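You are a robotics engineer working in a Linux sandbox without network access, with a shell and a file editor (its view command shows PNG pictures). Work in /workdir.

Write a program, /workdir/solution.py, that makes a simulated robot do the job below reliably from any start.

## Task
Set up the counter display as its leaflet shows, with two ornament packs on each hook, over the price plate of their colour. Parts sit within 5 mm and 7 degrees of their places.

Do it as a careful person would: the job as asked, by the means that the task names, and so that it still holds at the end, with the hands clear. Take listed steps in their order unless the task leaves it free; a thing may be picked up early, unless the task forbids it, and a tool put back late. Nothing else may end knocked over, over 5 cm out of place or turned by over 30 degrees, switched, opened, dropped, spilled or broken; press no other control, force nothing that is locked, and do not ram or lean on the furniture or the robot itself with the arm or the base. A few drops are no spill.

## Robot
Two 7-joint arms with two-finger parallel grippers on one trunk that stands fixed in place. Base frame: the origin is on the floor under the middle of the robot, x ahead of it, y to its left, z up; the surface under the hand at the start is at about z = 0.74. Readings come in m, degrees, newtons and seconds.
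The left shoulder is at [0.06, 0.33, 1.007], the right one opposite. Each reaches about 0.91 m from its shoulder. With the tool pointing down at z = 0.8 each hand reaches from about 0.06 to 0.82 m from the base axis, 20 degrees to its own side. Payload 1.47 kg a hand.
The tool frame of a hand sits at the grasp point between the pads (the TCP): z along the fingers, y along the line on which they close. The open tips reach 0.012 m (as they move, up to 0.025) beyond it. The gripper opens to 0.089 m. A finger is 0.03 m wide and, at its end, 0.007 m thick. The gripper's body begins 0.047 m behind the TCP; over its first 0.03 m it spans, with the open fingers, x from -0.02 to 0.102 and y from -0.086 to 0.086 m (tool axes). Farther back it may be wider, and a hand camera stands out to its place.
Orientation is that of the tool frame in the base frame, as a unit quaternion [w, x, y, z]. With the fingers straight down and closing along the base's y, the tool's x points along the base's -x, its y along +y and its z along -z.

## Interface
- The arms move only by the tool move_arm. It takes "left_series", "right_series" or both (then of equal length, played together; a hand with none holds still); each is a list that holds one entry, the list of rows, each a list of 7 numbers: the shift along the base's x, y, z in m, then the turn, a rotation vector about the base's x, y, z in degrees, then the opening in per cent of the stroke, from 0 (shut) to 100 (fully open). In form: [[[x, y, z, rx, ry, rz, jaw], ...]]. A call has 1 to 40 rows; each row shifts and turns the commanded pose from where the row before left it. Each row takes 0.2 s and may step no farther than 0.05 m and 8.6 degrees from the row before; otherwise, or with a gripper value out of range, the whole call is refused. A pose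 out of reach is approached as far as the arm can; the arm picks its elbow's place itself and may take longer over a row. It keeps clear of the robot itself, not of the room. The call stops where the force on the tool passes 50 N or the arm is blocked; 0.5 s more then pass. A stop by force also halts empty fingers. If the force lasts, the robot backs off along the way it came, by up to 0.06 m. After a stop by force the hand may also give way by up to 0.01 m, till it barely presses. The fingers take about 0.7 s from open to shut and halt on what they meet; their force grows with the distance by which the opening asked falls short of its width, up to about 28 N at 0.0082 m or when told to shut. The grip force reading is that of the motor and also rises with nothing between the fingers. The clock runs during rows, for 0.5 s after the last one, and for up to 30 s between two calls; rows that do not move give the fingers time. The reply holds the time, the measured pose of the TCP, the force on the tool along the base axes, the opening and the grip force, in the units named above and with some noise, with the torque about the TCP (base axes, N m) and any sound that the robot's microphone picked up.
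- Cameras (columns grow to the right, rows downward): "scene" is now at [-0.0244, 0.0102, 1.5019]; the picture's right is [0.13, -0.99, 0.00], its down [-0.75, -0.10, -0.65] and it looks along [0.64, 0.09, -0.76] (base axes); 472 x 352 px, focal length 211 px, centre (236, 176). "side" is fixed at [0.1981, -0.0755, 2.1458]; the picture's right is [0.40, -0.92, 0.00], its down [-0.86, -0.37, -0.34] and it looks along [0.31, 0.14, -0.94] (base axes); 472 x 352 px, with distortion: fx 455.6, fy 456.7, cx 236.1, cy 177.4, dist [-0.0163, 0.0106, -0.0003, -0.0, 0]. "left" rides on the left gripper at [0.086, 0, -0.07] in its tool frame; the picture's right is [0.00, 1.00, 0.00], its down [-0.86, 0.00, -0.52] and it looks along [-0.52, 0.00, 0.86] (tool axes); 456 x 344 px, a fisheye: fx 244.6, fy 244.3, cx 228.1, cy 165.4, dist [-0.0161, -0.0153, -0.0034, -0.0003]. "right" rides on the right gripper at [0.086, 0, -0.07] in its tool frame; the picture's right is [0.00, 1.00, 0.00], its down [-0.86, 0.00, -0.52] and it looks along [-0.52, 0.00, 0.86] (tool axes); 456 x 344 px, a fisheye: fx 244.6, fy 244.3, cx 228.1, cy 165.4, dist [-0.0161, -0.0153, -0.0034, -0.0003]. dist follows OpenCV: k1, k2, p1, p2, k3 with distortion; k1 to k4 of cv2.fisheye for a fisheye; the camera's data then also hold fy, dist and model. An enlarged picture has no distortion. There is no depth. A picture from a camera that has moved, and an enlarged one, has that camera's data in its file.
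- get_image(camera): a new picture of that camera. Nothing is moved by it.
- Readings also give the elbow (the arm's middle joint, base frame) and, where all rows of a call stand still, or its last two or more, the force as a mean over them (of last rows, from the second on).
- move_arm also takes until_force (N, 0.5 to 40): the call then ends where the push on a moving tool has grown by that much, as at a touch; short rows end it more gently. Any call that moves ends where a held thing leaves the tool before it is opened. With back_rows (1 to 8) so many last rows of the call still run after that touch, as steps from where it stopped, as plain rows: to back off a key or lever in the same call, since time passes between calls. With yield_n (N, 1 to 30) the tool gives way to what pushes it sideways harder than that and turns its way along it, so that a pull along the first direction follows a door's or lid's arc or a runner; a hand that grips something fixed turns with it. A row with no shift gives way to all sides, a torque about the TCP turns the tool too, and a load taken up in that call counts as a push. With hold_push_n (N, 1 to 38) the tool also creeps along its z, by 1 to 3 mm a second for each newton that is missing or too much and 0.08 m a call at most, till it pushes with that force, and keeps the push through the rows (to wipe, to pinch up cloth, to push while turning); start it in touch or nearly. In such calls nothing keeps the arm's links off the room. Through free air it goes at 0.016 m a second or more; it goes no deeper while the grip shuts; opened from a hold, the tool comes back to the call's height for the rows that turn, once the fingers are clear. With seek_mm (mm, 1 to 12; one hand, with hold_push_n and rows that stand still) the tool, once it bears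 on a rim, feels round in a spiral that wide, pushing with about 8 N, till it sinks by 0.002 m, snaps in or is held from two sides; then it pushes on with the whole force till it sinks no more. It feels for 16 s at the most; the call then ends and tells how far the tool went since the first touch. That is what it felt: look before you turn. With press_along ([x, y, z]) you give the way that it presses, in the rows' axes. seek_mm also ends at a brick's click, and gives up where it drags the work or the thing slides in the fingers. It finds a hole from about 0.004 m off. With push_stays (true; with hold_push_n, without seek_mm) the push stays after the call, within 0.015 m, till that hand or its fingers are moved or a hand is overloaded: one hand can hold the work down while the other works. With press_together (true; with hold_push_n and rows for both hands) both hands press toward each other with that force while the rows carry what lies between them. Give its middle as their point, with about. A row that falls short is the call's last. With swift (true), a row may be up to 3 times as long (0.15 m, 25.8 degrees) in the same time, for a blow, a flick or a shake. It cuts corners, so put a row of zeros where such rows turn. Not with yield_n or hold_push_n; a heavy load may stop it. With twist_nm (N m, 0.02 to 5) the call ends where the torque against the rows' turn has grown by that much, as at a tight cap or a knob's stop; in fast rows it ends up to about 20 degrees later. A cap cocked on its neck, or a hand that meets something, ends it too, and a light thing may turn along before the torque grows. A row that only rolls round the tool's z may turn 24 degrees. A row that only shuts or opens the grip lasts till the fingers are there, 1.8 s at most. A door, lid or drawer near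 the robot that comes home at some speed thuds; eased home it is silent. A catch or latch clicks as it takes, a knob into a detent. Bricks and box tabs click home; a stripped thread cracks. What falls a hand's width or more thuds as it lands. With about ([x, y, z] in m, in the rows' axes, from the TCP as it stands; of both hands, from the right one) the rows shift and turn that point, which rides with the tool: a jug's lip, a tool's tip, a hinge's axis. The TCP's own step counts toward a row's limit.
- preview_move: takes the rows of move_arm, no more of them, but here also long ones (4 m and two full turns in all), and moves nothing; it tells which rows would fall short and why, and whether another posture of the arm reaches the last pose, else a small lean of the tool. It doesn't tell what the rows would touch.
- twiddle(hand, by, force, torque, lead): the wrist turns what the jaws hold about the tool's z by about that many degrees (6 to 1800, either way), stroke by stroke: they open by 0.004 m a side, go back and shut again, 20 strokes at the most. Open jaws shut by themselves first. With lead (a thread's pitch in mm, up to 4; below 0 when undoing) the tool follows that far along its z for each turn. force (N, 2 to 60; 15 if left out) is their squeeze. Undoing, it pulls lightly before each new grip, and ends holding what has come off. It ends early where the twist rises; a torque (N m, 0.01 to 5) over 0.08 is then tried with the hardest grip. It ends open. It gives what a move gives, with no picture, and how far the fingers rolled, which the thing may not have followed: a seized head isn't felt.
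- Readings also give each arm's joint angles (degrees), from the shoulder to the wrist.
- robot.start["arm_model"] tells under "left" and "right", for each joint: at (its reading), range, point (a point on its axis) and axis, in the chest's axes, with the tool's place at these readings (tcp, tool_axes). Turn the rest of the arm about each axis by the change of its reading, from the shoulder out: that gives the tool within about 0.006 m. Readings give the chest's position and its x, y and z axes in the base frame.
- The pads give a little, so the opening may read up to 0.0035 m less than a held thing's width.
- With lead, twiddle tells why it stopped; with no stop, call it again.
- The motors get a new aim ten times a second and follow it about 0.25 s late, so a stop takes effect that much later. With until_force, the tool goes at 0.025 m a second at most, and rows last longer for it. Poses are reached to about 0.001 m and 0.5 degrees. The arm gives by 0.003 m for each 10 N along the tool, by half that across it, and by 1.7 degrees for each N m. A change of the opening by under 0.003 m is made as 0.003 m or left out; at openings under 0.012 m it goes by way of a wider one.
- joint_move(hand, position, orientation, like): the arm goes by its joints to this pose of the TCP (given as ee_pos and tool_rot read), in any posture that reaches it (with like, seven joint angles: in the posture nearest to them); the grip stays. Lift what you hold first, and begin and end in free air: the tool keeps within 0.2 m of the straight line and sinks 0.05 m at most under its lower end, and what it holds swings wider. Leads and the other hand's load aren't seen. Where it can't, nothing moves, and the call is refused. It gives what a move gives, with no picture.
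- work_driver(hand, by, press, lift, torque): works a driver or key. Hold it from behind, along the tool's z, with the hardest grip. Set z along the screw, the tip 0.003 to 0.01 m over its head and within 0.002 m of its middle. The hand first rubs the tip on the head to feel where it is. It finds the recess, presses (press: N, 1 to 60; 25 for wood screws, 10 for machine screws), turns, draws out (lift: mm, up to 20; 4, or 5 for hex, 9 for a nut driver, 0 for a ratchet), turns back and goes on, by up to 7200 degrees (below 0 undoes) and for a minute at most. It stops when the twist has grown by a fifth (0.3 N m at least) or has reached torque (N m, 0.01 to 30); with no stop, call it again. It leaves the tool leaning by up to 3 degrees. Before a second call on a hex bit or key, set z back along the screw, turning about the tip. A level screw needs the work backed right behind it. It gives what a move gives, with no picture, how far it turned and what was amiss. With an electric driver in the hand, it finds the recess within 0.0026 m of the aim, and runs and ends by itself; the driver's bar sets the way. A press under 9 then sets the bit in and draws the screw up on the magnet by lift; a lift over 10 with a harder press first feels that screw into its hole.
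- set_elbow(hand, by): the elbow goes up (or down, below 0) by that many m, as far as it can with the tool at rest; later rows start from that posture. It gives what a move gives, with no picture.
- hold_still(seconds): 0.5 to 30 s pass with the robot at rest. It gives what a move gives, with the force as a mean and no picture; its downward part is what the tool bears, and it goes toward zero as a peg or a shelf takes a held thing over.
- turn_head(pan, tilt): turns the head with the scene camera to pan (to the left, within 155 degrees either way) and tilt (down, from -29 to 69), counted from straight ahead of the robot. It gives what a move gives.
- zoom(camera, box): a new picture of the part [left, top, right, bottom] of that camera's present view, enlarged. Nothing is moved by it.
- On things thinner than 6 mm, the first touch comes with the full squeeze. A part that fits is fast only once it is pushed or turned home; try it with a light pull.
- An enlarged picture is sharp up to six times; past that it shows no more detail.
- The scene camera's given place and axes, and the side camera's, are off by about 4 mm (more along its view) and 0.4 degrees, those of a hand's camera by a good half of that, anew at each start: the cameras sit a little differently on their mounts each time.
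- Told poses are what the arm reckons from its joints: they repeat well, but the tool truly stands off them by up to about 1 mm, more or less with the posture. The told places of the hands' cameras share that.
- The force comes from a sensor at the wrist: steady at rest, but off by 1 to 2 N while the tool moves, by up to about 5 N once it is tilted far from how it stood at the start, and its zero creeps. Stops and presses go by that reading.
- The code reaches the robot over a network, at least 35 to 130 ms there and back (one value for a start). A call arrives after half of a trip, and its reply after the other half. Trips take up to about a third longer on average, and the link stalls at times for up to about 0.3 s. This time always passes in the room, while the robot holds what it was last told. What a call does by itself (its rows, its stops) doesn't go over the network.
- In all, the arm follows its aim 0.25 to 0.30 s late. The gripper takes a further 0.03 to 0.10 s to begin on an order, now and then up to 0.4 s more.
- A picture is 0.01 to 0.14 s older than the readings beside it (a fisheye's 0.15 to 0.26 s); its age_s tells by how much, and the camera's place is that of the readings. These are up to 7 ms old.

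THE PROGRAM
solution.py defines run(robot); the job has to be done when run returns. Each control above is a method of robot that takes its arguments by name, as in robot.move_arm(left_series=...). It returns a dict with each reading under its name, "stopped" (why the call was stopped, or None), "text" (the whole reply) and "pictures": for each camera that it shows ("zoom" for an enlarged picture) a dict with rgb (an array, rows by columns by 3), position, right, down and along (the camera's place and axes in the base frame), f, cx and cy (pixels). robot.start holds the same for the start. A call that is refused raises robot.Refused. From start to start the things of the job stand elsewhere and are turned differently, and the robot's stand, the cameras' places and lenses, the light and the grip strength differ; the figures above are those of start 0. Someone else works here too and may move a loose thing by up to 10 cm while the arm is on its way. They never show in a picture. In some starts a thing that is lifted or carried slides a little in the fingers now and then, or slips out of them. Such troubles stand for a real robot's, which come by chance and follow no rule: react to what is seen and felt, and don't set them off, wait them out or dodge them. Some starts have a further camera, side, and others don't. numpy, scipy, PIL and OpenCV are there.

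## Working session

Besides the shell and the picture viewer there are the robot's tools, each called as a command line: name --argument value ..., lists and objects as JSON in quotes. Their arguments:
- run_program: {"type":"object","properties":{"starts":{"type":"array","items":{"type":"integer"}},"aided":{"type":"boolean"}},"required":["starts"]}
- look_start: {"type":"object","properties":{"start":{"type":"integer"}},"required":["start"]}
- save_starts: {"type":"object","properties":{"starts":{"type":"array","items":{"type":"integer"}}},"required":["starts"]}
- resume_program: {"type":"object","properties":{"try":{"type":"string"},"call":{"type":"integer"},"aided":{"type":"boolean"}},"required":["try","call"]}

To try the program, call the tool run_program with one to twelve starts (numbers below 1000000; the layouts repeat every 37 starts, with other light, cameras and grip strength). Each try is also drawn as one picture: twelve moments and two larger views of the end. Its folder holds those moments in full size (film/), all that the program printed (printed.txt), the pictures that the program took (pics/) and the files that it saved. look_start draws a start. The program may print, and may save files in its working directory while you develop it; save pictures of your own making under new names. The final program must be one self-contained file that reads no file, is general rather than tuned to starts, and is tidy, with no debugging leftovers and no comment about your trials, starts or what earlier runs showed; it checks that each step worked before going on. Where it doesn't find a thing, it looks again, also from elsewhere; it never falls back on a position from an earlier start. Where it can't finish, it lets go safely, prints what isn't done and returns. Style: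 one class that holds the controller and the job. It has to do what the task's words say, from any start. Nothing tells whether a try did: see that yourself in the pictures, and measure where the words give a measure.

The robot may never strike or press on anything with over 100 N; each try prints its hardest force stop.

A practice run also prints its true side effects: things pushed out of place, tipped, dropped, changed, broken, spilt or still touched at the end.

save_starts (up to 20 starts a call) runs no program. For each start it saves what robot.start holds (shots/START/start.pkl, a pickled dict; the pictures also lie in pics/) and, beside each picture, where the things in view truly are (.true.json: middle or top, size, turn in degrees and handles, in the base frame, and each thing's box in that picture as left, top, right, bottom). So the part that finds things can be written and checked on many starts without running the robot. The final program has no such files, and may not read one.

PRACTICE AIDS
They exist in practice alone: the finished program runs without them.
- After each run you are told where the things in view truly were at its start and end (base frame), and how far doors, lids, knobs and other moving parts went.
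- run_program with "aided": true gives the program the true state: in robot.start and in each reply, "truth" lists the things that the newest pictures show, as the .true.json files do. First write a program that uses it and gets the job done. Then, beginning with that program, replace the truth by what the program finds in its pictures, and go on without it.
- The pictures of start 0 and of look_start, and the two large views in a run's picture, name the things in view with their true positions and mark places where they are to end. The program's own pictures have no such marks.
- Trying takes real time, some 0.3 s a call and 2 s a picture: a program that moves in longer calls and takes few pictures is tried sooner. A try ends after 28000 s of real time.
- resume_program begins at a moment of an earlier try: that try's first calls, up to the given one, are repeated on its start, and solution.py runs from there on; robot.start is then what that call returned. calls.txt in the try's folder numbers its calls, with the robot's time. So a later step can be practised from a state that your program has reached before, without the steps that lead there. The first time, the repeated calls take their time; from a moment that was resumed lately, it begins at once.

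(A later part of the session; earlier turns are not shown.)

```bash
cd /workdir/dev; cat p3.py
```

```text
    # ------------------------------------------------------ reach and clearance

    def postures(self, hand, tools):
        """For each pose of the tool: the postures that give it, and how awkward they are."""
        rolls = around(165, 5)
        flange = (tools[..., None, :, :] @ turn("z", rolls - 180))[..., :3, :3]
        ray = tools[..., None, :3, 3] - flange @ WRIST - self.shoulders[hand]
        upper, fore = norm(UPPER_ARM), norm(FOREARM)
        upper_slant, fore_slant = np.arctan2(*UPPER_ARM[::2]), np.arctan2(*FOREARM[::2])
        bend = np.arccos(((dot(ray, ray) - upper ** 2 - fore ** 2) / (2 * upper * fore)).clip(-1, 1))
        elbow = bend + upper_slant - fore_slant
        slant = upper_slant + np.arctan2(fore * np.sin(bend), upper + fore * np.cos(bend))
        ray, pitch_axis = unit(ray), flange[..., 1]
        across = pitch_axis - dot(ray, pitch_axis)[..., None] * ray
        share = -dot(ray, pitch_axis) / (np.tan(elbow - slant) * norm(across) + 1e-9)
        possible, share, across = (bend > 0.3) & (abs(share) < 1), share.clip(-1, 1)[..., None], unit(across)
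        joints, costs = [], []
        for branch in (1, -1):
            sag = share * across + branch * np.sqrt(1 - share ** 2) * np.cross(ray, across)
            y, cos, sin = np.cross(ray, sag), np.cos(slant)[..., None], np.sin(slant)[..., None]
            x, z = sin * ray + cos * sag, cos * ray - sin * sag
            sign = np.where(x[..., 2] > 0, -1, 1)
            fore_x = np.cos(elbow)[..., None] * x - np.sin(elbow)[..., None] * z
            fore_z = np.cross(fore_x, y)
            q = np.degrees(np.stack([-np.arctan2(sign * z[..., 1], sign * z[..., 0]),
                                     sign * np.arccos(z[..., 2].clip(-1, 1)),
                                     -np.arctan2(sign * y[..., 2], -sign * x[..., 2]), elbow,
                                     np.arctan2(dot(fore_x, pitch_axis), dot(y, pitch_axis)),
                                     np.arctan2(-dot(fore_z, flange[..., 0]), dot(fore_z, flange[..., 2])),
                                     np.radians(rolls) + 0 * elbow], -1))
            q[..., ::2] *= SIDES[hand]
            swivel = np.degrees(np.arctan2(y[..., 2], -sag[..., 2]))
            spare = np.minimum(q - self.limits[0], self.limits[1] - q)
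            cost = ((swivel / 50) ** 2 + (q[..., 4] / 120) ** 2 + ((1 - spare / 30).clip(0) ** 2).sum(-1)
                    + ((70 - q[..., 3]).clip(0) / 25) ** 2 + 2 * np.exp(-(q[..., 5].clip(0) / 25) ** 2)
                    + ((q[..., [3, 5]] - 135).clip(0) ** 2).sum(-1) / 200)
            joints.append(q)
            costs.append(np.where(possible & (spare.min(-1) > 8) & (abs(swivel) < 80), cost, np.inf))
        return np.concatenate(joints, -2), np.concatenate(costs, -1)

    def easiest(self, hand, paths):
        """For each short path of the tool: the postures along it, and how awkward they are."""
        joints, costs = self.postures(hand, paths)
        costs = costs.mean(1)
        return joints[np.arange(len(paths)), :, costs.argmin(1)], costs.min(1)

    def akin(self, hand, tool, like):
        """The posture for a pose of the tool that is most like another one; None if there is none."""
        joints, costs = self.postures(hand, tool)
        change = joints - like
        change[:, 0], change[:, 2] = change[:, 0] + change[:, 2], 0.2 * (change[:, 0] - change[:, 2])
        costs = norm(change) + 5 * costs
        return joints[costs.argmin()] if np.isfinite(costs.min()) and norm(change[costs.argmin()]) < 90 else None

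    @staticmethod
    def nearer_first(thing):
        return sorted(SIDES, key=lambda hand: -SIDES[hand] * middle_of(thing)[1])

    def obstacles(self, but=()):
        """Points on everything that stands on the work top."""
        things = [thing for thing in self.things if not any(thing is other for other in but)]
        sway = [apply(thing.pose, SWAY) for thing in things if thing.kind == "hook" and thing.place and self.wary]
        return np.vstack([apply(thing.pose, thing.shape.cloud) for thing in things] + sway + [self.clutter])

    def surroundings(self, hand, cell=8):
        """Points on all that an arm has to keep clear of; nothing can be where it is now."""
        other = [apply(pose, skin(boxes, 30)) for pose, boxes in self.arm_solids(OTHER[hand])]
        groups = [(thin(self.obstacles([self.loads[hand]]), cell), 0.5),
                  (np.vstack([skin(TRUNK + 25 * SHRINK, 50), *other]), FREE)]
        for pose, boxes in self.arm_solids(hand)[1:]:
            groups = [(points[~inside(boxes - margin * SHRINK, apply(inverse(pose), points))], margin)
                      for points, margin in groups]
        return np.vstack([points for points, _ in groups])

    def room(self, solids, points, limit):
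        """The least distance, up to a limit, of solids from some points, the work top and the wall."""
        for pose, boxes in solids:
            tips = apply(pose, corners(boxes))
            limit = min(limit, tips[:, 2].min() - TABLE, self.before_wall(tips).min())
            if limit <= 0:
                return 0.0
            limit = gaps(boxes, (points - pose[:3, 3]) @ pose[:3, :3], np.zeros((1, 3)), limit)[0]
        return limit

    def hand_solids(self, hand, tool):
        """A hand and what it holds, with the tool at a pose."""
        load = self.loads[hand]
        return [(tool, hand_boxes(self.opening(hand)))] + ([(tool @ load.grip, load.shape.bulk)] if load else [])

    def arm_room(self, hand, joints, points, limit):
        _, fore, wrist, tool = self.links(hand, joints)
        return self.room(self.hand_solids(hand, tool) + list(zip((fore, wrist), LINK_BOXES[1:])), points, limit)

    # ------------------------------------------------------------------ routes

    def way_out(self, hand, tool, joints):
        """A pose in free air, with its posture, that the tool gets to in a roomy straight line from a tight place."""
        points = self.surroundings(hand, 3)
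        start = self.arm_room(hand, joints, points, FREE)
        best = 30 / (start + 1), tool, joints
        inward = unit((self.shoulders[hand] - tool[:3, 3]) * (1, 1, 0))
        ways = [UP - tool[:3, 2], -tool[:3, 2], UP, UP + inward, UP + 3 * inward, -tool[:3, 1], tool[:3, 1]]
        for way in unit(np.array(ways)) if start < FREE else ():
            posture, risk, dread = joints, 0, self.chance.uniform(1, 1.5)
            for length in np.arange(8, 200, 8):
                pose = shift(*length * way) @ tool
                posture = self.akin(hand, pose, posture)
                room = -1 if posture is None else self.arm_room(hand, posture, points, FREE)
                if room < min(start - 0.5, 4) or room <= 0 and length > 25:
                    break
                risk += dread / (room + 1) ** 2
                best = min(best, (risk + 30 / (room + 1), pose, posture), key=lambda entry: entry[0])
                if risk + 30 / (FREE + 1) >= best[0]:
                    break
        return best[1:]

    def route(self, hand, goal):
        """The postures to pass through on the way to another."""
        start, points = self.joints(hand), self.surroundings(hand)
        room, nodes = min(self.arm_room(hand, joints, points, FREE) for joints in (start, goal)), [start, goal]
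        for count, needed in ((0, 0.75 * room), (40, 0.75 * room), (60, 0.55 * room), (80, 0.3 * room)):
            for share in self.chance.uniform(-0.3, 1.3, count).clip(0, 1):
                joints = start + share * (goal - start)
                detour = self.chance.normal((0, 0, 110), (60, 60, 70))
                joints = self.akin(hand, shift(*detour) @ self.links(hand, joints)[3], joints)
                if joints is not None and self.arm_room(hand, joints, points, FREE) > needed:
                    nodes.append(joints)
            path = self.shortest(hand, np.array(nodes), points, needed)
            if path:
                return [nodes[k] for k in path]
        raise Setback(f"there is no free way for the {hand} arm")

    def shortest(self, hand, nodes, points, needed):
        """The shortest roomy way from the first of some postures to the second; a load stays over the work top."""
        lengths, checked = norm((nodes[:, None] - nodes) * JOINT_WEIGHTS) + 20, set()
        while True:
            distances, previous = dijkstra(lengths, indices=1, return_predecessors=True)
            if distances[0] > 1e5:
                return None
            path = [0]
            while path[-1] != 1:
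                path.append(previous[path[-1]])
            unchecked = set(zip(path, path[1:])) - checked
            if not unchecked:
                return path
            for a, b in unchecked:
                between = np.linspace(nodes[a], nodes[b], int(lengths[a, b] / 3))
                if not all(self.arm_room(hand, joints, points, needed + 1) > needed
                           for joints in self.chance.permutation(between[1:])):
                    lengths[a, b] = lengths[b, a] = 1e6
                    break
                if self.loads[hand] and not self.over_top(self.links(hand, between)[3][:, :3, 3], 30).all():
                    lengths[a, b] = lengths[b, a] = lengths[a, b] + 150
                checked |= {(a, b), (b, a)}

    def insight(self, edges, eyes, solids):
        """For each eye: how firmly the edges that it sees pin down a shift, as a matrix."""
        edges = edges[:48]
        rays = edges[:, :3] - eyes[:, None]
        hidden = self.hidden(np.tile(edges[:, :3], (len(eyes), 1)), np.repeat(eyes, len(edges), 0), solids)
        normals = np.cross(unit(rays), edges[:, 3:]) * ~hidden.reshape(*rays.shape[:2], 1)
        return normals.transpose(0, 2, 1) @ normals / len(edges)

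    def vantage(self, hand, groups, others=(), distances=(220, 290, 370), lowest=15):
        """A pose and posture from which a hand sees of some groups of edges what some other eyes do not."""
        middle = np.mean([group[:, :3].mean(0) for group in groups], 0)
        azimuth, elevation, distance = grid(np.arange(0, 360, 15), np.arange(lowest, 85, 13), distances).T
        views = shift(*middle) @ turn("z", azimuth) @ turn("y", 90 + elevation) @ shift(z=-distance)
        near = (norm(views[:, :3, 3] - self.shoulders[hand]) < 800) & (self.before_wall(views[:, :3, 3]) > 120)
        views, costs = views[near], distance[near] / 150 + 0.5 * self.chance.random(near.sum())
        solids = [(thing.pose, thing.shape.boxes) for thing in self.things] + self.arm_solids(OTHER[hand])[:3]
        solids.append((self.tool(OTHER[hand]), hand_boxes(self.opening(OTHER[hand]))[:-2]))
        for group in groups:
            known = 0.004 * np.eye(3) + (self.insight(group, np.array(others), solids).sum(0) if len(others) else 0)
            fresh = self.insight(group, views[:, :3, 3], solids)
            costs += (3 * np.log(np.trace(inverse(known + fresh), axis1=1, axis2=2))
                      - np.log(np.trace(fresh, axis1=1, axis2=2) + 0.02)) / len(groups) ** 0.5
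        for eye in others:
            costs += 2 * (views[:, :3, 2] @ unit(middle - eye)) ** 2
        holds = turn("z", np.arange(0, 360, 60)) @ turn("y", 15) @ shift(*-self.eyes[hand][:3, 3])
        points, best = self.surroundings(hand), (np.inf, None, None)
        for batch in np.array_split(costs.argsort(), 12):
            if not len(batch) or costs[batch[0]] + 1 > best[0]:
                break
            tools = (views[batch, None] @ holds).reshape(-1, 4, 4)
            joints, effort = self.easiest(hand, tools[:, None])
            total = np.repeat(costs[batch], len(holds)) + 0.5 * effort + norm(joints[:, 0] - self.joints(hand)) / 400
            for k in total.argsort():
                if total[k] < best[0] and self.arm_room(hand, joints[k, 0], points, 55) > 54:
                    best = total[k], tools[k], joints[k, 0]
        return best[1:]

    # ------------------------------------------------------------------- grips

    @staticmethod
    def grip_table(kind):
        """The tool's poses in a part's frame, the widths held, and the cost of each with each shift of the pads."""
        frames, widths, costs = [], [], []
        pad = grid(np.arange(-14.5, 15), [0], np.arange(-16.5, 12))
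        for (axis, width, spot, cost), tilt in product(GRIPS[kind], np.arange(0, 360, 15)):
            frame = shift(*spot) @ (turn("z", 90), np.eye(4), turn("x", 90))[axis] @ turn("y", tilt)
            row = []
            for move in PAD_SHIFTS:
                sides = [inside(SHAPES[kind].boxes, apply(frame, pad + move + (0, s * (width / 2 - 0.3), 0)))
                         for s in (-1, 1)]
                touch = pad[sides[0] | sides[1]]
                firm = min(map(np.sum, sides)) >= (4 if kind == "plate" else 40)
                row.append(cost + 40 / (1 + touch.var(0).sum()) + norm(touch.mean(0) / 12) ** 2 if firm else np.inf)
            for flip in (0, 180):
                frames.append(frame @ shift(z=12 - tip_depth(width)) @ turn("z", flip))
                widths.append(width)
                costs.append(np.array(row)[[((PAD_SHIFTS == move * (-1 if flip else 1, 1, 1)).all(1)).argmax()
                                            for move in PAD_SHIFTS]])
        return SimpleNamespace(frames=np.array(frames), widths=np.array(widths), costs=np.array(costs))

    def options(self, thing, pose, path, slack, wanted=None, table=None):
        """For each hand, grip and shift: the cost of holding a thing at a pose and along a path that leads there."""
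        table = table or self.grip_tables[thing.kind]
        tools = pose @ table.frames
        costs = np.full((len(SIDES), *table.costs.shape), np.inf)
        wanted = np.isfinite(table.costs if wanted is None else wanted) & np.isinf(costs) & (tools[:, 2, 2:3] < 0.1)
        rows = np.flatnonzero(wanted.any((0, 2)))
        if not len(rows):
            return costs
        paths = np.stack([tools[rows], shift(*path[0]) @ tools[rows], tools[rows] @ shift(z=-STANDOFF)], 1)
        points = self.obstacles([thing])
        rough = np.vstack([thin(points, 16), skin(TRUNK, 50)])
        points = points[norm(points - pose[:3, 3]) < 380]
        points = np.vstack([points[norm(points - pose[:3, 3]) < thing.shape.radius + 110], thin(points, 10)])
        own = apply(pose, thing.shape.cloud)
        reach = np.full(costs.shape[:2], np.inf)
        for h, hand in enumerate(SIDES):
            for row, joints, cost in zip(rows, *self.easiest(hand, paths)):
                if np.isfinite(cost) and wanted[h, row].any():
                    frames = self.links(hand, joints[0])[1:3]
                    room = self.room(list(zip(frames, LINK_BOXES[1:])), rough, 40)
                    reach[h, row] = cost + 10 / room if room > 10 else np.inf
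        for row in np.flatnonzero(np.isfinite(reach).any(0)):
            tool, width = tools[row], table.widths[row]
            shut, spread = hand_boxes(width), hand_boxes(width + 2 * slack)
            spread[:, 0, 2] -= STANDOFF
            tips = apply(tool, corners(np.vstack([shut, spread])))
            room = np.minimum(tips[:, 2].min() - TABLE + PAD_SHIFTS @ tool[2, :3], self.before_wall(tips).min() - 10)
            local = apply(inverse(tool), points)
            tests = [(spread, apply(inverse(tool), own), 2), (spread, local, 10)]
            for boxes, cloud, limit in tests + [(shut, local - step @ tool[:3, :3], 10) for step in path]:
                live = np.flatnonzero((room > 0.8) & wanted[:, row].any(0))
                if len(live):
                    room[live] = np.minimum(room[live], 10 / limit * gaps(boxes, cloud, PAD_SHIFTS[live], limit))
            tight = np.where((room > 0.8) & wanted[:, row], 4 / room.clip(0.8, 10), np.inf)
            costs[:, row] = reach[:, row, None] + tight + table.costs[row] / 2 + 0.4 * (1 + tool[2, 2])
        return costs

    def slack(self):
        """How far the fingers open beyond each side of a part that they are to take."""
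        return PICK_SLACK if self.wary else LEAST_SLACK

    def takings(self, thing, pose=None):
        """The ways to have a thing in a hand: as it is held now, or picked up from a pose."""
        if pose is None and any(thing is load for load in self.loads.values()):
            costs = np.full((len(SIDES), 1, len(PAD_SHIFTS)), np.inf)
            costs[[thing is self.loads[hand] for hand in SIDES], 0, 0] = 0
            table = SimpleNamespace(frames=inverse(thing.grip)[None], widths=[thing.width],
                                    costs=np.zeros(costs.shape[1:]))
        else:
            table, path = self.grip_tables[thing.kind], np.outer((LIFT, LIFT / 2, 0), UP)
            costs = self.options(thing, thing.pose if pose is None else pose, path, self.slack())
        return SimpleNamespace(thing=thing, table=table, costs=costs)

    def plan(self, takings, pose, path):
        """The cheapest way to take a thing and bring it to a pose, or to one that looks the same."""
        thing, table, picks = takings.thing, takings.table, takings.costs
        targets = self.variants(thing.kind, pose)
        costs = np.array([picks + self.options(thing, target, path, PLACE_SLACK, picks, table) for target in targets])
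        t, h, row, k = np.unravel_index(costs.argmin(), costs.shape)
        return SimpleNamespace(cost=costs.min(), thing=thing, hand=list(SIDES)[h], variant=t, target=targets[t],
                               frame=table.frames[row] @ shift(*PAD_SHIFTS[k]), width=table.widths[row])

    # ------------------------------------------------------------------ places

    def holder(self, kind, key):
        """The thing that has been put in a place of the display, if any."""
        return next((thing for thing in self.all(kind) if thing.place == key), None)

    def seat(self, kind, key):
        """A place of the display: the pose of its part, the offsets of the way there, and what bears the part."""
        base = self.all("base")[0]
        if kind == "upright":
            pose, bearers = base.pose @ shift(key * SOCKET[0], SOCKET[1], FLOOR) @ turn("z", 90 + 90 * key), [base]
        elif kind == "plate":
            pose, bearers = base.pose @ shift(COLUMNS[key], RAIL, FLOOR), [base]
        elif kind == "bar":
            bearers = [self.holder("upright", side) for side in (-1, 1)]
            left, right = (apply(upright.pose, (0, 0, SLOT_FLOOR)) for upright in bearers)
            pose = shift(*(left + right) / 2) @ turn("z", np.degrees(np.arctan2(*(right - left)[1::-1])))
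        elif kind == "hook":
            bearers = [self.holder("bar", 0)]
            facing = turn("z", 0 if bearers[0].pose[:3, 0] @ base.pose[:3, 0] > 0 else 180)
            notch = bearers[0].pose @ facing @ shift(COLUMNS[key], 0, NOTCH_FLOOR)
            pose = notch @ turn("x", -np.degrees(notch[2, 1]) / 2) @ shift(z=-CLIP_CEILING)  # a leaning bar gives way
        else:
            bearers = [self.holder("hook", key[0])]
            (_, knee, tip), depth = np.array(ROD), PACK_DEPTHS[key[1]]
            rod = apply(bearers[0].pose, [tip - (0, 14, 0), tip - (0, 0, 1.5), knee + UP, (0, -depth, knee[2])])
            pose = shift(*rod[-1] - (HOLE + HOLE_RADIUS - ROD_RADIUS) * UP)
            pose[:3, :3] = base.pose[:3, :3]
            return pose, np.vstack([rod - pose[:3, 3] - HOLE * UP, 0.4 * UP]), bearers
        return pose, np.outer((DEPTHS[kind] + HOVER, DEPTHS[kind] / 2, 0), UP), bearers

    @staticmethod
    def variants(kind, pose):
        return [pose, pose @ turn("z", 180)] if kind in REVERSIBLE else [pose]

    def free_poses(self, thing):
        """Poses in which a thing could be put on the bare work top: upright ones first, and of these the roomiest."""
        points = thin(self.obstacles([thing]), 10)
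        spots = thin(self.bare, 25)
        spots = spots[self.over_top(spots, 45)]
        room = norm(spots[:, None, :2] - points[:, :2]).min(1)
        spots = spots[np.argsort(norm(spots[:, :2] - (470, 0)) / 5 - room.clip(0, 90))]
        for number, attitude in enumerate(resting(thing.kind)):
            turns = turn("z", np.arange(0, 180 if thing.kind in REVERSIBLE and not number else 360, 45)) @ attitude
            chosen = np.full((1, 3), np.inf)
            for spot in spots:
                if len(chosen) < (5 if number else 8) and norm(chosen - spot).min() > 70:
                    poses = [pose for pose in shift(*spot) @ turns
                             if self.over_top(apply(pose, corners(thing.shape.bulk)), 20).all()
                             and self.room([(shift(z=20) @ pose, thing.shape.bulk)], points + 20 * UP, 19) > 18]
                    chosen = np.vstack([chosen, spot]) if poses else chosen
                    yield from poses

    def plan_stopover(self, takings, pose, path):
        """The best way to put a thing down where it can be taken on to a pose, at once or by further stopovers."""
        thing, best = takings.thing, SimpleNamespace(cost=np.inf)
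        onward = np.min([self.options(thing, target, path, PLACE_SLACK)
                         for target in self.variants(thing.kind, pose)], 0)
        for number, stop in enumerate(self.free_poses(thing) if np.isfinite(onward).any() else ()):
            if best.cost < 7 + number / 3:
                break
            costs = self.takings(thing, stop).costs
            remainder = (costs + onward).min()
            if np.isfinite(remainder):
                onward = np.minimum(onward, costs + remainder + 3)
                plan = self.plan(takings, stop, DESCENT)
                plan.cost += remainder
                best = min(best, plan, key=lambda option: option.cost)
        return best

    def escapes(self, thing):
        """Shifts that slide a hemmed-in thing to where it can be picked up, the best first."""
        points, middle, found = self.obstacles([thing]), middle_of(thing), []
        points = apply(inverse(thing.pose), points[points[:, 2] > extent_of(thing)[:, 2].min() + 2.5])
        for way in turn("z", np.arange(0, 360, 22.5))[:, :3, 0]:
            moves = np.outer(np.arange(10, 190, 10), way)
            free = (gaps(thing.shape.bulk, points, moves @ thing.pose[:3, :3], 3) > 2) & self.over_top(middle + moves, 45)
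            for move in moves[free.cumprod() > 0][2::3]:
                rise = np.diff(self.support(thing.kind, np.array([middle, middle + move]), False))
                cost = self.takings(thing, shift(*move + rise * UP) @ thing.pose).costs.min()
                if np.isfinite(cost):
                    found.append((cost + norm(move) / 20, move))
                    break
        return [move for _, move in sorted(found, key=lambda entry: entry[0])]

    def plan_drag(self, thing):
        """A way to draw a hemmed-in thing out with a fingertip on it, if there is one."""
        azimuth, tilt, roll = grid(np.arange(0, 360, 15), (0, 20, 35, 50, 60, 70, 78), np.arange(0, 360, 90)).T
        tools = turn("z", azimuth) @ turn("y", 180 + tilt) @ turn("z", roll)
        tips = np.c_[-np.sign(tools[:, 2, :2].round(3)) * (16, 7.5), np.full(len(tools), tip_depth(0))]
        body = apply(thing.pose, corners(thing.shape.boxes[:1]))
        tools = shift(*body.mean(0)[:2], body[:, 2].max()) @ tools @ shift(*-tips.T)
        points = np.vstack([thin(self.obstacles([thing]), 5), skin(TRUNK, 50)])
        for move, hand in product(self.escapes(thing), self.nearer_first(thing)):
            paths = shift(*np.linspace(0, move, 7).T) @ tools[:, None]
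            paths = np.concatenate([paths[:, [0, -1]] @ shift(z=-STANDOFF), paths], 1)
            joints, costs = self.easiest(hand, paths)
            for k in np.argsort(costs + tilt / 20)[:np.isfinite(costs).sum()]:
                if all(self.room([(frames[3], hand_boxes(0)), *zip(frames[1:3], LINK_BOXES[1:])], points, 4) > 3
                       for frames in zip(*self.links(hand, joints[k]))):
                    return SimpleNamespace(thing=thing, hand=hand, tool=tools[k], joints=joints[k, 0], move=move)

    @staticmethod
    def colour_for(kind, key):
        return {"plate": key, "pack": np.ravel(key)[0], "upright": "pale", "hook": "dark"}.get(kind)

    def loose(self, kind, key):
        """The parts that could go to a place."""
        return [thing for thing in self.all(kind, self.colour_for(kind, key)) if thing.place is None]

    def plan_ahead(self):
        """A stopover for a part that the growing display would put out of reach, if there is such a part."""
        real = list(self.things)
        now = {id(thing): self.takings(thing) for thing in real if thing.kind in GRIPS and thing.place is None}
        try:
            for kind, key in PLACES:
                if not self.holder(kind, key):
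                    pose, path, _ = self.seat(kind, key)
                    for part in self.loose(kind, key):
                        if self.takings(part).costs.min() > max(5, now[id(part)].costs.min() + 1):
                            plan = self.plan_stopover(now[id(part)], pose, path)
                            if np.isfinite(plan.cost):
                                return plan
                    self.things.append(make(kind, None, pose, key))
        finally:
            self.things = real
```

```bash
cd /workdir/dev; sed -n 1,330p p4.py
```

```text
    # ------------------------------------------------------------------ moving

    def note(self, reply):
        """Take in a reply; what the hands hold goes with them."""
        self.reading = reply
        for hand, load in self.loads.items():
            if load:
                load.pose = self.tool(hand) @ load.grip
        return reply["stopped"]

    def glide(self, hand, poses, step=25.0, **options):
        """Move the tool in straight lines through some poses; tells why it stopped short, if it did."""
        rows, aim = [], self.aims[hand]
        for pose in poses:
            move = difference(aim, pose)
            count = int(max(norm(move[:3]), 4 * norm(move[3:])) / step) + 1
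            rows += [[*move[:3] / 1000 / count, *move[3:] / count, 100 * self.jaws[hand] / STROKE]] * count
            aim = pose
        for first in range(0, len(rows), 40):
            series = {hand + "_series": [np.array(rows[first:first + 40]).tolist()]}
            stopped = self.note(self.robot.move_arm(**series, **options))
            if stopped:
                break
        missed = norm(difference(self.tool(hand), aim)) > 7
        self.aims[hand] = self.tool(hand) if stopped or missed else aim
        self.check_load(hand)
        return stopped or ("out of reach" if missed else None)

    def go(self, hand, *poses, **options):
        """Move the tool where nothing should be in its way."""
        stopped = self.glide(hand, poses, **options)
        if stopped:
            raise Setback(f"the {hand} arm stopped: {stopped}")

    def grip(self, hand, opening):
        self.jaws[hand] = float(np.clip(opening, 0, STROKE))
        rows = [[0, 0, 0, 0, 0, 0, 100 * self.jaws[hand] / STROKE]] * 2
        self.note(self.robot.move_arm(**{hand + "_series": [rows]}))

    def holds(self, hand, width):
        return abs(self.opening(hand) - width + 1) < 3 and self.opening(hand) > self.jaws[hand] + 0.7

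    def check_load(self, hand):
        load = self.loads[hand]
        if load and not self.holds(hand, load.width):
            self.loads[hand] = None
            self.forget(load)
            raise Setback(f"the {load.kind} slipped out of the {hand} hand")

    def swing(self, hand, joints):
        tool = self.links(hand, joints)[3]
        try:
            stopped = self.note(self.robot.joint_move(
                hand=hand, position=(tool[:3, 3] / 1000).tolist(), like=joints.tolist(),
                orientation=np.roll(Rotation.from_matrix(tool[:3, :3]).as_quat(), 1).tolist()))
        except self.robot.Refused:
            between = np.linspace(self.joints(hand), joints, 8)[1:]
            stopped = self.glide(hand, self.links(hand, between)[3])
        self.aims[hand] = self.tool(hand)
        self.check_load(hand)
        if stopped or abs(self.joints(hand) - joints)[3:].max() > 30:
            raise Setback(f"the {hand} arm did not reach its posture: {stopped or 'it took another'}")

    def travel(self, hand, goal, joints):
        """Take the tool round all obstacles to a pose, with the arm in a posture."""
        self.clear(hand)
        route = self.route(hand, self.way_out(hand, goal, joints)[1])
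        for a, b in zip(route, route[1:]):
            for posture in np.linspace(a, b, int(norm((b - a) * JOINT_WEIGHTS) / 70) + 2)[1:]:
                self.swing(hand, posture)
        if norm(difference(self.tool(hand), goal)) > 2:
            self.go(hand, goal, step=10, until_force=10)

    def park(self, hand):
        if abs(self.joints(hand) - PARKED).max() > 15:
            self.travel(hand, self.links(hand, PARKED)[3], PARKED)

    def observe(self, hand, groups, others=(), **options):
        """Bring a hand's camera to where it sees some groups of points; tells whether it could."""
        tool, joints = self.vantage(hand, groups, others, **options)
        if tool is None:
            return False
        if self.jaws[hand] < 60:
            self.clear(hand)
            self.grip(hand, 70)
        self.travel(hand, tool, joints)
        self.note(self.robot.hold_still(seconds=0.5))
        return True

    def clear(self, hand):
        """Take a hand out of a tight place."""
        gate = self.way_out(hand, self.tool(hand), self.joints(hand))[0]
        if norm(difference(self.tool(hand), gate)) > 1:
            self.go(hand, gate, step=15)

    # ---------------------------------------------------------------- surveying

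    def get_bearings(self):
        """Find the work top and the base, learn from the base how the cameras truly sit, and find the rest."""
        for hand in SIDES:
            self.swing(hand, PARKED)
        self.things, panorama = [], self.panorama()
        self.find(panorama, [panorama], "leaflet", "white", 1, lambda spots: spots[:, 0] > 450)
        if self.things:
            self.map_top(panorama)
            self.find(panorama, [panorama], "base", "white", 1, self.over_top)
        if len(self.things) < 2:
            raise Setback("the leaflet or the base is not found")
        leaflet, base = self.things
        self.clutter = grid(np.arange(*AREA[0], 25), np.arange(*AREA[1], 25), [TABLE + 160])
        close_ups, overviews = [], []
        for hand in SIDES:
            close_ups += self.close_ups(hand, base, 25, distances=(290, 340, 400))
            overviews += self.overviews(hand)
        self.settle(close_ups, base, 24, 2)
        self.fit(close_ups, [self.on_top(base)], 12, mounts=tuple(SIDES))
        self.fit([panorama], [self.on_top(base, 0)], 25, mounts=("scene",))
        self.recognise([panorama], leaflet, 20)
        self.map_top(panorama)
        self.search([panorama, *overviews], INVENTORY)
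        self.fit([panorama, *overviews, *close_ups], [self.on_top(thing) for thing in self.things[1:]], 3,
                 mounts=tuple(self.mounts))
        self.map_clutter(panorama)
        self.look_further([panorama, *overviews])

    def close_ups(self, hand, thing, margin, **options):
        """Pictures of a thing from three sides."""
        pictures = []
        for _ in range(3):
            if self.observe(hand, [edges_of(thing)], [picture.pose[:3, 3] for picture in pictures], **options):
                pictures.append(self.photograph(hand, extent_of(thing), margin))
        return pictures

    def overviews(self, hand, others=()):
        """Wide pictures from above of the near and the far part of a hand's half of the work top."""
        spots = grid(np.arange(*AREA[0], 40), np.arange(*AREA[1], 40), [TABLE + 10])
        spots = spots[self.over_top(spots, 20)]
        spots = spots[SIDES[hand] * (spots[:, 1] - self.all("base")[0].pose[1, 3]) > -40]
        pictures = []
        for part in np.array_split(spots, 2):
            marks = np.c_[self.chance.permutation(part), unit(self.chance.normal(size=part.shape))]
            if self.observe(hand, [marks], others, distances=(450, 520), lowest=54):
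                pictures.append(self.mosaic(hand, np.array([-0.8, -0.72]), np.array([0.8, 0.3]), (3, 2)))
        self.park(hand)
        return pictures

    def look_round(self, thing, margin):
        """Pictures of a supposed thing from some sides, by the nearer hand if it can take them."""
        pictures = []
        self.things.append(thing)
        try:
            for hand in self.nearer_first(thing):
                if len(pictures) < 2:
                    self.park(OTHER[hand])
                    pictures += self.close_ups(hand, thing, margin, lowest=28)
        finally:
            self.things = self.things[:-1]
        return pictures

    def look_further(self, pictures):
        """Follow up what may be a missing part: in some pictures, then round where it was, and then all over."""
        for entry in self.missing():
            self.track_down(pictures, *entry, least=0.5)
            if entry in self.missing() and entry in self.last_seen:
                supposed = make(*entry, shift(*self.last_seen[entry][:2], TABLE + FLOOR))
                self.track_down([pictures[0], *self.look_round(supposed, 120)], *entry, least=0.35)
        for hand in SIDES:
            if self.missing():
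                self.park(OTHER[hand])
                eyes = [picture.pose[:3, 3] for picture in pictures if picture.camera == hand]
                fresh = [pictures[0], *self.overviews(hand, eyes)]
                for entry in self.missing():
                    self.track_down(fresh, *entry, least=0.2)

    def track_down(self, pictures, kind, colour, least):
        """Examine the likeliest things that may be a missing part, until none of its kind and colour is missing."""
        leads = [lead for source, attitude in product(pictures, resting(kind))
                 for lead in self.suggest(source, pictures, kind, colour, attitude, self.in_room, 4)]

        def promise(lead):
            spot = middle_of(lead[1])
            distance = norm((spot - self.last_seen.get((kind, colour), spot))[:2])
            return lead[0] - np.clip(distance - 150, 0, 300) / 1000 - 0.25 * self.letdowns(spot)

        for _ in range(3):
            leads = [lead for lead in leads if not self.overlaps(pictures[0], lead[1]) and promise(lead) > least]
            if leads and (kind, colour) in self.missing():
                self.examine(make(kind, colour, max(leads, key=promise)[1].pose))

    def letdowns(self, spot):
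        return sum(norm(spot - other) < 30 for other in self.false_leads)

    def examine(self, thing):
        """Look closely at what may be a part, and take it for one if it is."""
        spot, pictures = middle_of(thing), self.look_round(thing, 50)
        needed = max(CREDIBLE, SURE - 0.07 * self.letdowns(spot))
        if len(pictures) < 2 or self.pin_down(pictures, thing) < needed or self.overlaps(pictures[0], thing):
            return self.false_leads.append(spot)
        self.orient(pictures, thing, flips=(0, 180))
        self.lay(thing)
        thing.strayed = True
        self.things.append(thing)

    def adopt(self, pictures):
        """Fill those open places in which a missing part shows."""
        for kind, key in self.open_places():
            if (kind, self.colour_for(kind, key)) not in self.missing():
                return
            thing = make(kind, self.colour_for(kind, key), self.seat(kind, key)[0], key)
            if self.merit(pictures, thing, self.fit(pictures, [self.play_of(thing)], 5)[0]) < CREDIBLE + 0.1:
                return
            self.things.append(thing)

    def take_stock(self):
        """See that all is where it was; find again what is not."""
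        for hand in SIDES:
            self.park(hand)
        pictures, base = [self.panorama()], self.all("base")[0]
        if not self.check_loose(pictures, [base]):
            self.find(pictures[0], pictures, "base", "white", 1, self.over_top)
            if not self.all("base"):
                self.things.append(base)
                raise Setback("the base is not found")
        self.check_built(pictures, self.built())
        self.check_loose(pictures, [thing for thing in self.things if thing.kind not in ("leaflet", "base")])
        self.search(pictures, [entry for entry in INVENTORY if entry[0] not in GRIPS])
        self.adopt(pictures)
        self.look_further(pictures)

    def check_loose(self, pictures, things):
        """Forget those of some things that are not in the display and no longer show; tells whether all do."""
        gone = []
        for thing in things:
            if thing.place is None and not any(thing is load for load in self.loads.values()):
                pose, merit = thing.pose, self.recognise(pictures, thing, 4)
                if merit < CREDIBLE:
                    thing.pose = pose
                    gone += [thing] * bool(merit < 0.4 and thing.seen > 0.25)
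        self.forget(*gone)
        return not gone

    def forget(self, *gone):
        """Strike some things off, together with the parts of the display that they bore."""
        for place in PLACES:
            part = self.holder(*place)
            if part and any(bearer is other for bearer in self.seat(*place)[2] for other in gone if other.place is not None):
                gone += (part,)
        self.things = [thing for thing in self.things if not any(thing is other for other in gone)]
        self.last_seen.update({(thing.kind, thing.colour): middle_of(thing) for thing in gone})

    # -------------------------------------------------------- handling a part

    def look_at(self, hand, thing):
        """Measure a loose thing and its neighbours with the camera of the hand that is about to take it."""
        close_up, wide = (self.photograph(hand, extent_of(thing), margin) for margin in (22, 90))
        if self.recognise([close_up], thing, 14, swing=12) < 0.5:
            self.forget(thing)
            raise Setback(f"the {thing.kind} is not where it was")
        if thing.pose[2, 2] > 0.9:
            self.orient([close_up], thing)
        near = [other for other in self.things if other.kind in GRIPS and other is not thing
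                and norm(other.pose[:3, 3] - thing.pose[:3, 3]) < 130]
        if not self.check_loose([wide], near):
            raise Setback(f"something near the {thing.kind} has moved")

    def feel_down(self, hand, tool, width):
        """Bring the fingers round a flat thing, so low that they just clear its support once they are shut."""
        self.go(hand, tool @ shift(z=15 - STANDOFF), shift(z=8) @ tool, step=6, until_force=5)
        self.glide(hand, [shift(z=-7) @ tool], step=0.8, until_force=1.5)
        growth = tip_depth(width) - tip_depth(self.opening(hand))
        self.go(hand, shift(z=0.4 - growth * tool[2, 2]) @ self.tool(hand))

    def pick(self, plan):
        """Pick a part up, unless a close look shows that the plan no longer fits it."""
        hand, thing = plan.hand, plan.thing
        self.park(OTHER[hand])
        self.clear(hand)
        self.grip(hand, plan.width + 2 * self.slack())
        planned = thing.pose @ plan.frame
        stations = np.array([planned, shift(z=LIFT) @ planned, planned @ shift(z=-STANDOFF)])
        self.travel(hand, stations[2], self.easiest(hand, stations[None])[0][0, 2])
        self.look_at(hand, thing)
        tool = thing.pose @ plan.frame
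        if norm(difference(planned, tool)) > 7:
            return
        if np.ptp(extent_of(thing)[:, 2]) < 12:
            self.feel_down(hand, tool, plan.width)
        else:
            self.go(hand, tool @ shift(z=15 - STANDOFF), tool, step=6, until_force=5)
        self.grip(hand, plan.width - 3 if thing.kind == "pack" else 0)
        if not self.holds(hand, plan.width):
            self.grip(hand, plan.width + 2 * self.slack())
            self.go(hand, tool @ shift(z=-STANDOFF), step=10)
            self.forget(thing)
            raise Setback(f"the {hand} hand missed the {thing.kind}")
        thing.grip, thing.width, self.loads[hand] = inverse(self.tool(hand)) @ thing.pose, plan.width, thing
        thing.grip[1, 3] = inverse(plan.frame)[1, 3]
        self.go(hand, shift(z=max(LIFT, DEPTHS.get(thing.kind, 0) + HOVER)) @ tool, step=5)

    def drag(self, plan):
        """Draw a thing along its support with the shut fingers."""
        hand = plan.hand
        self.park(OTHER[hand])
        self.clear(hand)
        self.grip(hand, 0)
        self.travel(hand, plan.tool @ shift(z=-STANDOFF), plan.joints)
        self.go(hand, shift(z=5) @ plan.tool, step=6, until_force=5)
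        self.glide(hand, [shift(z=-3) @ plan.tool], step=1, until_force=2)
        self.glide(hand, [shift(*plan.move) @ self.tool(hand)], step=4, hold_push_n=4, press_along=[0, 0, -1])
        plan.thing.pose, self.aims[hand] = shift(*plan.move) @ plan.thing.pose, self.tool(hand)
        above = shift(z=5) @ self.tool(hand)
        self.go(hand, above, above @ shift(z=-STANDOFF), step=6, until_force=8)

    def bring(self, hand, target, path):
        """Carry a load to just before a path that leads to a pose; tells whether that is within reach."""
        tool = target @ inverse(self.loads[hand].grip)
        joints, cost = self.easiest(hand, np.array([[tool, shift(*path[0]) @ tool, tool @ shift(z=-STANDOFF)]]))
        if np.isinf(cost[0]):
            return False
        goal = shift(*path[0] + 6 * unit(path[0] - path[1])) @ tool
        if norm(difference(self.tool(hand), goal)) > 25:
            self.park(OTHER[hand])
            self.travel(hand, goal, joints[0, 1])
        else:
            self.go(hand, goal, step=4, until_force=5)
        return True

    def watch(self, hand, groups):
        """The cameras that see the work of a hand, with the other hand brought to look if it can be."""
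```

```bash
cd /workdir/dev; sed -n 331,640p p4.py
```

```text
        other = OTHER[hand]
        if abs(self.joints(other) - PARKED).max() > 15 or self.observe(other, groups, [self.lens(hand).pose[:3, 3]]):
            return hand, other
        return hand, "scene"

    def in_hand(self, hand):
        """A load with the freedom that it has between the fingers; the thinner it is, the flatter it lies."""
        load = self.loads[hand]
        lean = min(0.7, load.width / 40)
        return load, self.tool(hand) @ shift(z=12), (2, 0.6, 2, lean, 2, lean)

    def find_in_hand(self, hand, cameras):
        """See how a load lies between the fingers, where it may have slid and turned."""
        load, tool = self.loads[hand], self.tool(hand)
        pictures = [self.photograph(camera, extent_of(load), 25) for camera in cameras]
        pictures = [picture for picture in pictures if picture]
        pivot = self.in_hand(hand)[1]
        turns = pivot @ turn("y", around(40, min(3.0, 110 / load.shape.radius))) @ inverse(pivot) @ load.pose
        moves = grid(around(20, 2), around(2, 2), around(20, 2))
        screens = [self.screens(picture, [load]) for picture in pictures]
        scores = self.sweep(pictures, load.shape, turns, moves @ tool[:3, :3].T, 2.5, screens)
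        k, m = np.unravel_index(scores.argmax(), scores.shape)
        if scores.max() > 1.2 * scores[len(turns) // 2, norm(moves) < 3.5].max():
            load.pose = shift(*tool[:3, :3] @ (moves[m] * (1, 0, 1))) @ turns[k]
        if self.fit(pictures, [self.in_hand(hand)], 4, play=1.2)[0] < 0.45:
            raise Setback(f"the {load.kind} does not show in the hand")
        slide = norm(difference(inverse(load.grip), inverse(load.pose) @ tool))
        if slide > 3.5:
            load.grip = inverse(tool) @ load.pose
        load.pose = tool @ load.grip
        return slide

    def let_go(self, hand):
        self.go(hand, self.tool(hand))
        load, self.loads[hand] = self.loads[hand], None
        self.grip(hand, max(14, load.width + 2 * PLACE_SLACK))
        self.go(hand, self.aims[hand] @ shift(z=-STANDOFF), step=6, until_force=8)

    def stand(self, hand, target):
        """Stand a load on the work top."""
        load = self.loads[hand]
        if not self.bring(hand, target, DESCENT):
            return
        self.find_in_hand(hand, self.watch(hand, [edges_of(load)]))
        tool = target @ inverse(load.grip)
        self.go(hand, shift(z=10) @ tool, step=4, until_force=5)
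        self.glide(hand, [shift(z=-3) @ tool], step=1.5, until_force=2.5)
        self.let_go(hand)
        load.pose = target
        self.look_at(hand, load)

    # ------------------------------------------------------------- assembling

    @staticmethod
    def play_of(thing):
        """A thing of the display with the freedom that it has in its place."""
        pivot, play = PLAY[thing.kind]
        return thing, thing.pose @ shift(z=pivot), play

    @staticmethod
    def joins(load, bearers):
        """Where a load will meet what bears it: for each joint, the edges of both that are nearest."""
        groups, (spots, radius) = (edges_of(load), edges_of(*bearers)), JOINS[load.kind]
        distances = [[norm(group[:, :3] - spot) for group in groups] for spot in apply(load.pose, spots)]
        return [[group[far < far.min() + radius] for group, far in zip(groups, pair)] for pair in distances]

    def built(self):
        """The base and the parts of the display, each set square in its place."""
        parts = [self.holder(*place) for place in PLACES if self.holder(*place)]
        for part in parts:
            part.pose = self.due(part)
        return self.all("base") + parts

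    def due(self, thing):
        """The pose that a part of the display should have."""
        return min(self.variants(thing.kind, self.seat(thing.kind, thing.place)[0]),
                   key=lambda pose: norm(difference(pose, thing.pose)))

    def measure(self, hand, bearers, cameras):
        """Measure a load against what is to bear it."""
        load, parts = self.loads[hand], self.built()
        parts = bearers + [part for part in parts[:4] if not any(part is bearer for bearer in bearers)]
        pictures = [self.photograph(camera, np.vstack(join)[:, :3], 10)
                    for join, camera in product(self.joins(load, bearers), cameras)]
        pictures += [self.photograph(camera, extent_of(load, *bearers), 25) for camera in cameras]
        members = [self.in_hand(hand), *map(self.play_of, parts)]
        shares = self.fit([picture for picture in pictures if picture], members, 6, play=1.0)
        if shares[:1 + len(bearers)].min() < 0.5:
            raise Setback(f"the {load.kind} and its place do not show as they should")
        load.grip = inverse(self.tool(hand)) @ load.pose

    def aim(self, plan, key, offset=(0, 0, 0), dither=np.eye(4)):
        """The pose of the tool that has its load at an offset from its place."""
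        kind = plan.thing.kind
        target = self.variants(kind, self.seat(kind, key)[0])[plan.variant]
        return shift(*offset) @ target @ dither @ inverse(plan.thing.grip)

    def insert(self, plan, key, cameras):
        """Feel for the mouth of a seat, in a spiral round where it was seen; tells whether the load went home."""
        hand, kind, home = plan.hand, plan.thing.kind, self.aim(plan, key)[2, 3]
        depth, phase = DEPTHS[kind], self.chance.uniform(0, 2 * np.pi)
        for attempt in range(PROBES):
            angle = phase + 2.4 * attempt
            x, y, yaw = np.sqrt(attempt) * np.array([np.cos(angle), np.sin(angle), np.sin(3 * angle)]) * FUMBLE[kind]
            tool = self.aim(plan, key, dither=shift(x, y) @ turn("z", yaw))
            self.go(hand, shift(z=depth + 3) @ tool, step=3, until_force=5)
            self.aims[hand] = self.tool(hand)
            heights = [*np.arange(depth + 2.4, max(ENTERED[kind], depth - 7), -0.6), -1.5]
            self.glide(hand, shift(z=np.array(heights)) @ tool, step=1.5, until_force=1.5)
            entered = self.tool(hand)[2, 3] - home < ENTERED[kind]
            if entered and self.push_home(hand, tool, cameras):
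                return True
            height = depth + (2 * HOVER if entered or attempt == PROBES - 1 else 4.5)
            self.go(hand, shift(z=home + height - self.tool(hand)[2, 3]) @ self.tool(hand), step=4)
            if entered:
                break
        return False

    def push_home(self, hand, home, cameras):
        """Push a load down its seat until the tool is at a pose, and rock it if it binds; tells whether it went."""
        load = self.loads[hand]
        if self.tool(hand)[2, 3] > home[2, 3] + 1:
            self.glide(hand, [shift(z=-2) @ home], step=1.0, until_force=7)
        if self.tool(hand)[2, 3] < home[2, 3] + 2:
            return True
        for force in (5, 7, 9):
            spread = force / 5 * np.repeat((0.5, 60 / load.shape.radius), 3) * (1, 1, 0, 1, 1, 1)
            rocking = [load.pose @ twist(six) @ inverse(load.grip) for six in self.chance.normal(0, spread, (16, 6))]
            self.aims[hand] = self.tool(hand)
            self.glide(hand, [*rocking, self.tool(hand)], hold_push_n=force, press_along=[0, 0, -1])
            self.aims[hand] = shift(z=-0.3 * force) @ self.tool(hand)
            if self.find_in_hand(hand, cameras) > 6:
                break
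            if load.pose[2, 3] < (home @ load.grip)[2, 3] + 2:
                return True
        return False

    def thread(self, plan, key, cameras):
        """Lead a pack along the rod of its hook; tells whether it went, which it has not if the rod has turned it."""
        hand, stations = plan.hand, [self.aim(plan, key, offset) for offset in self.seat("pack", key)[1]]
        self.aims[hand], threaded = self.tool(hand), False
        try:
            threaded = (not self.glide(hand, stations[:-1], step=3, until_force=2)
                        and self.find_in_hand(hand, cameras) < 6)
        finally:
            if not threaded:
                passed = norm((self.tool(hand) - stations[0])[:3, 3])
                self.go(hand, *[pose for pose in stations[::-1] if norm((pose - stations[0])[:3, 3]) <= passed], step=3)
        if threaded:
            self.glide(hand, stations[-1:], step=1, until_force=1.5)
        return threaded

    def install(self, plan, key):
        """Try to bring the part that a hand holds into its place, and see that it sits there."""
        hand, thing = plan.hand, plan.thing
        _, path, bearers = self.seat(thing.kind, key)
        if not self.bring(hand, plan.target, path):
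            return
        cameras = self.watch(hand, [group for join in self.joins(thing, bearers) for group in join])
        if self.find_in_hand(hand, cameras) > 6:
            return
        self.go(hand, self.aim(plan, key, self.seat(thing.kind, key)[1][0]), step=4, until_force=3)
        self.note(self.robot.hold_still(seconds=0.5))
        self.measure(hand, bearers, cameras)
        if norm(difference(self.tool(hand), self.aim(plan, key, self.seat(thing.kind, key)[1][0]))) > 7:
            return
        if (self.thread if thing.kind == "pack" else self.insert)(plan, key, cameras):
            thing.place = key
            self.let_go(hand)
            pictures = [self.photograph(camera, extent_of(thing), 20) for camera in cameras]
            pictures = [picture for picture in pictures if picture]
            if not self.check_built(pictures, [thing, *bearers]):
                raise Setback(f"the {thing.kind} has not stayed in its place")
            self.orient(pictures, thing)
            if thing.kind != "pack" and (np.array(self.misfit(thing)) > (4, 7)).any():
                thing.place = None
                raise Setback(f"the {thing.kind} sits askew")

    def misfit(self, thing):
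        """How far a part is from its place: the distance of its middle, and the angle."""
        middle = shift(*thing.shape.middle)
        error = difference(self.due(thing) @ middle, thing.pose @ middle)
        return norm(error[:3]), norm(error[3:])

    def check_built(self, pictures, parts):
        """Reopen the places whose parts, among some, no longer show there; tells whether there are none."""
        shares = self.fit(pictures, [self.play_of(part) for part in parts], 6, play=1.0)
        gone = [part for part, share in zip(parts, shares) if part.place is not None and share < 0.35 and part.seen > 0.3]
        self.forget(*gone)
        return not gone

    def inspect(self):
        """Look the whole display over; tells whether all its parts are there."""
        parts = self.built()
        hand = "left" if parts[0].pose[1, 3] > 0 else "right"
        self.park(OTHER[hand])
        seeing = self.observe(hand, [edges_of(part) for part in parts[1:]], distances=(300, 370))
        pictures = [self.photograph(hand, extent_of(*parts), 20)] if seeing else []
        self.park(hand)
        return self.check_built([*pictures, self.photograph("scene", extent_of(*parts), 20)], parts)

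    # --------------------------------------------------------------------- job

    def fill(self, kind, key):
        """Take the next step towards filling a place of the display."""
        held = [load for load in self.loads.values() if load]
        if held and not any(held[0] is part for part in self.loose(kind, key)):
            return self.set_down(held[0])
        parts = held or [part for part in self.loose(kind, key) if part.strayed] or self.loose(kind, key)
        if not parts:
            raise Setback(f"no {kind} is found")
        pose, path, _ = self.seat(kind, key)
        for self.wary in (True, False):
            takings = [self.takings(part) for part in parts]
            plan = min((self.plan(option, pose, path) for option in takings), key=lambda option: option.cost)
            if plan.cost > (20 if held else 9):
                stopover = self.plan_stopover(min(takings, key=lambda option: option.costs.min()), pose, path)
                if stopover.cost < plan.cost:
                    return self.move_aside(stopover)
            if np.isfinite(plan.cost):
                break
        if np.isinf(plan.cost):
            for part in () if held else parts:
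                plan = self.plan_drag(part)
                if plan:
                    self.drag(plan)
                self.forget(part)
            raise Setback(f"the {kind} could not be brought to its place from where it was")
        if not held:
            self.pick(plan)
        if self.loads[plan.hand]:
            self.install(plan, key)

    def move_aside(self, plan):
        if not self.loads[plan.hand]:
            self.pick(plan)
        if self.loads[plan.hand]:
            self.stand(plan.hand, plan.target)

    def set_down(self, load):
        """Stand a load on any free spot of the work top."""
        for pose in self.free_poses(load):
            plan = self.plan(self.takings(load), pose, DESCENT)
            if np.isfinite(plan.cost):
                return self.move_aside(plan)
        raise Setback(f"there is no free spot for the {load.kind}")

    def open_places(self):
        return [place for place in PLACES if not self.holder(*place)]

    def step(self):
        """Do the next thing that the job needs; tells whether the job is done."""
        if not self.open_places():
            return self.inspect()
        plan = None if any(self.loads.values()) else self.plan_ahead()
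        if plan:
            self.move_aside(plan)
        else:
            self.fill(*self.open_places()[0])
        return False

    def withdraw(self):
        for load in self.loads.values():
            if load:
                self.set_down(load)
        for hand in SIDES:
            self.park(hand)

    def persist(self, action):
        """Try an action a few times; tells whether it worked."""
        for _ in range(3):
            try:
                action()
                return True
            except Setback as setback:
                print(f"Setback: {setback}.")
        return False

    def run(self):
        if not self.persist(self.get_bearings):
            return print("Not done: nothing is set up, as the work place could not be made out.")
        steps, upset, done = Counter(), False, False
        while not done and max(steps.values(), default=0) < TRIES:
            steps[len(self.open_places())] += 1 + upset
            try:
                if upset:
                    self.take_stock()
                upset, done = False, self.step()
            except Setback as setback:
                print(f"Setback: {setback}.")
                upset = True
        if not self.persist(self.withdraw):
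            print("Not done: the hands could not be taken clear.")
        for kind, key in self.open_places():
            print(f"Not done: the {kind} for place {key}.")
        print("The display is set up." if done else "The display is not finished.")


def run(robot):
    DisplayBuilder(robot).run()
```

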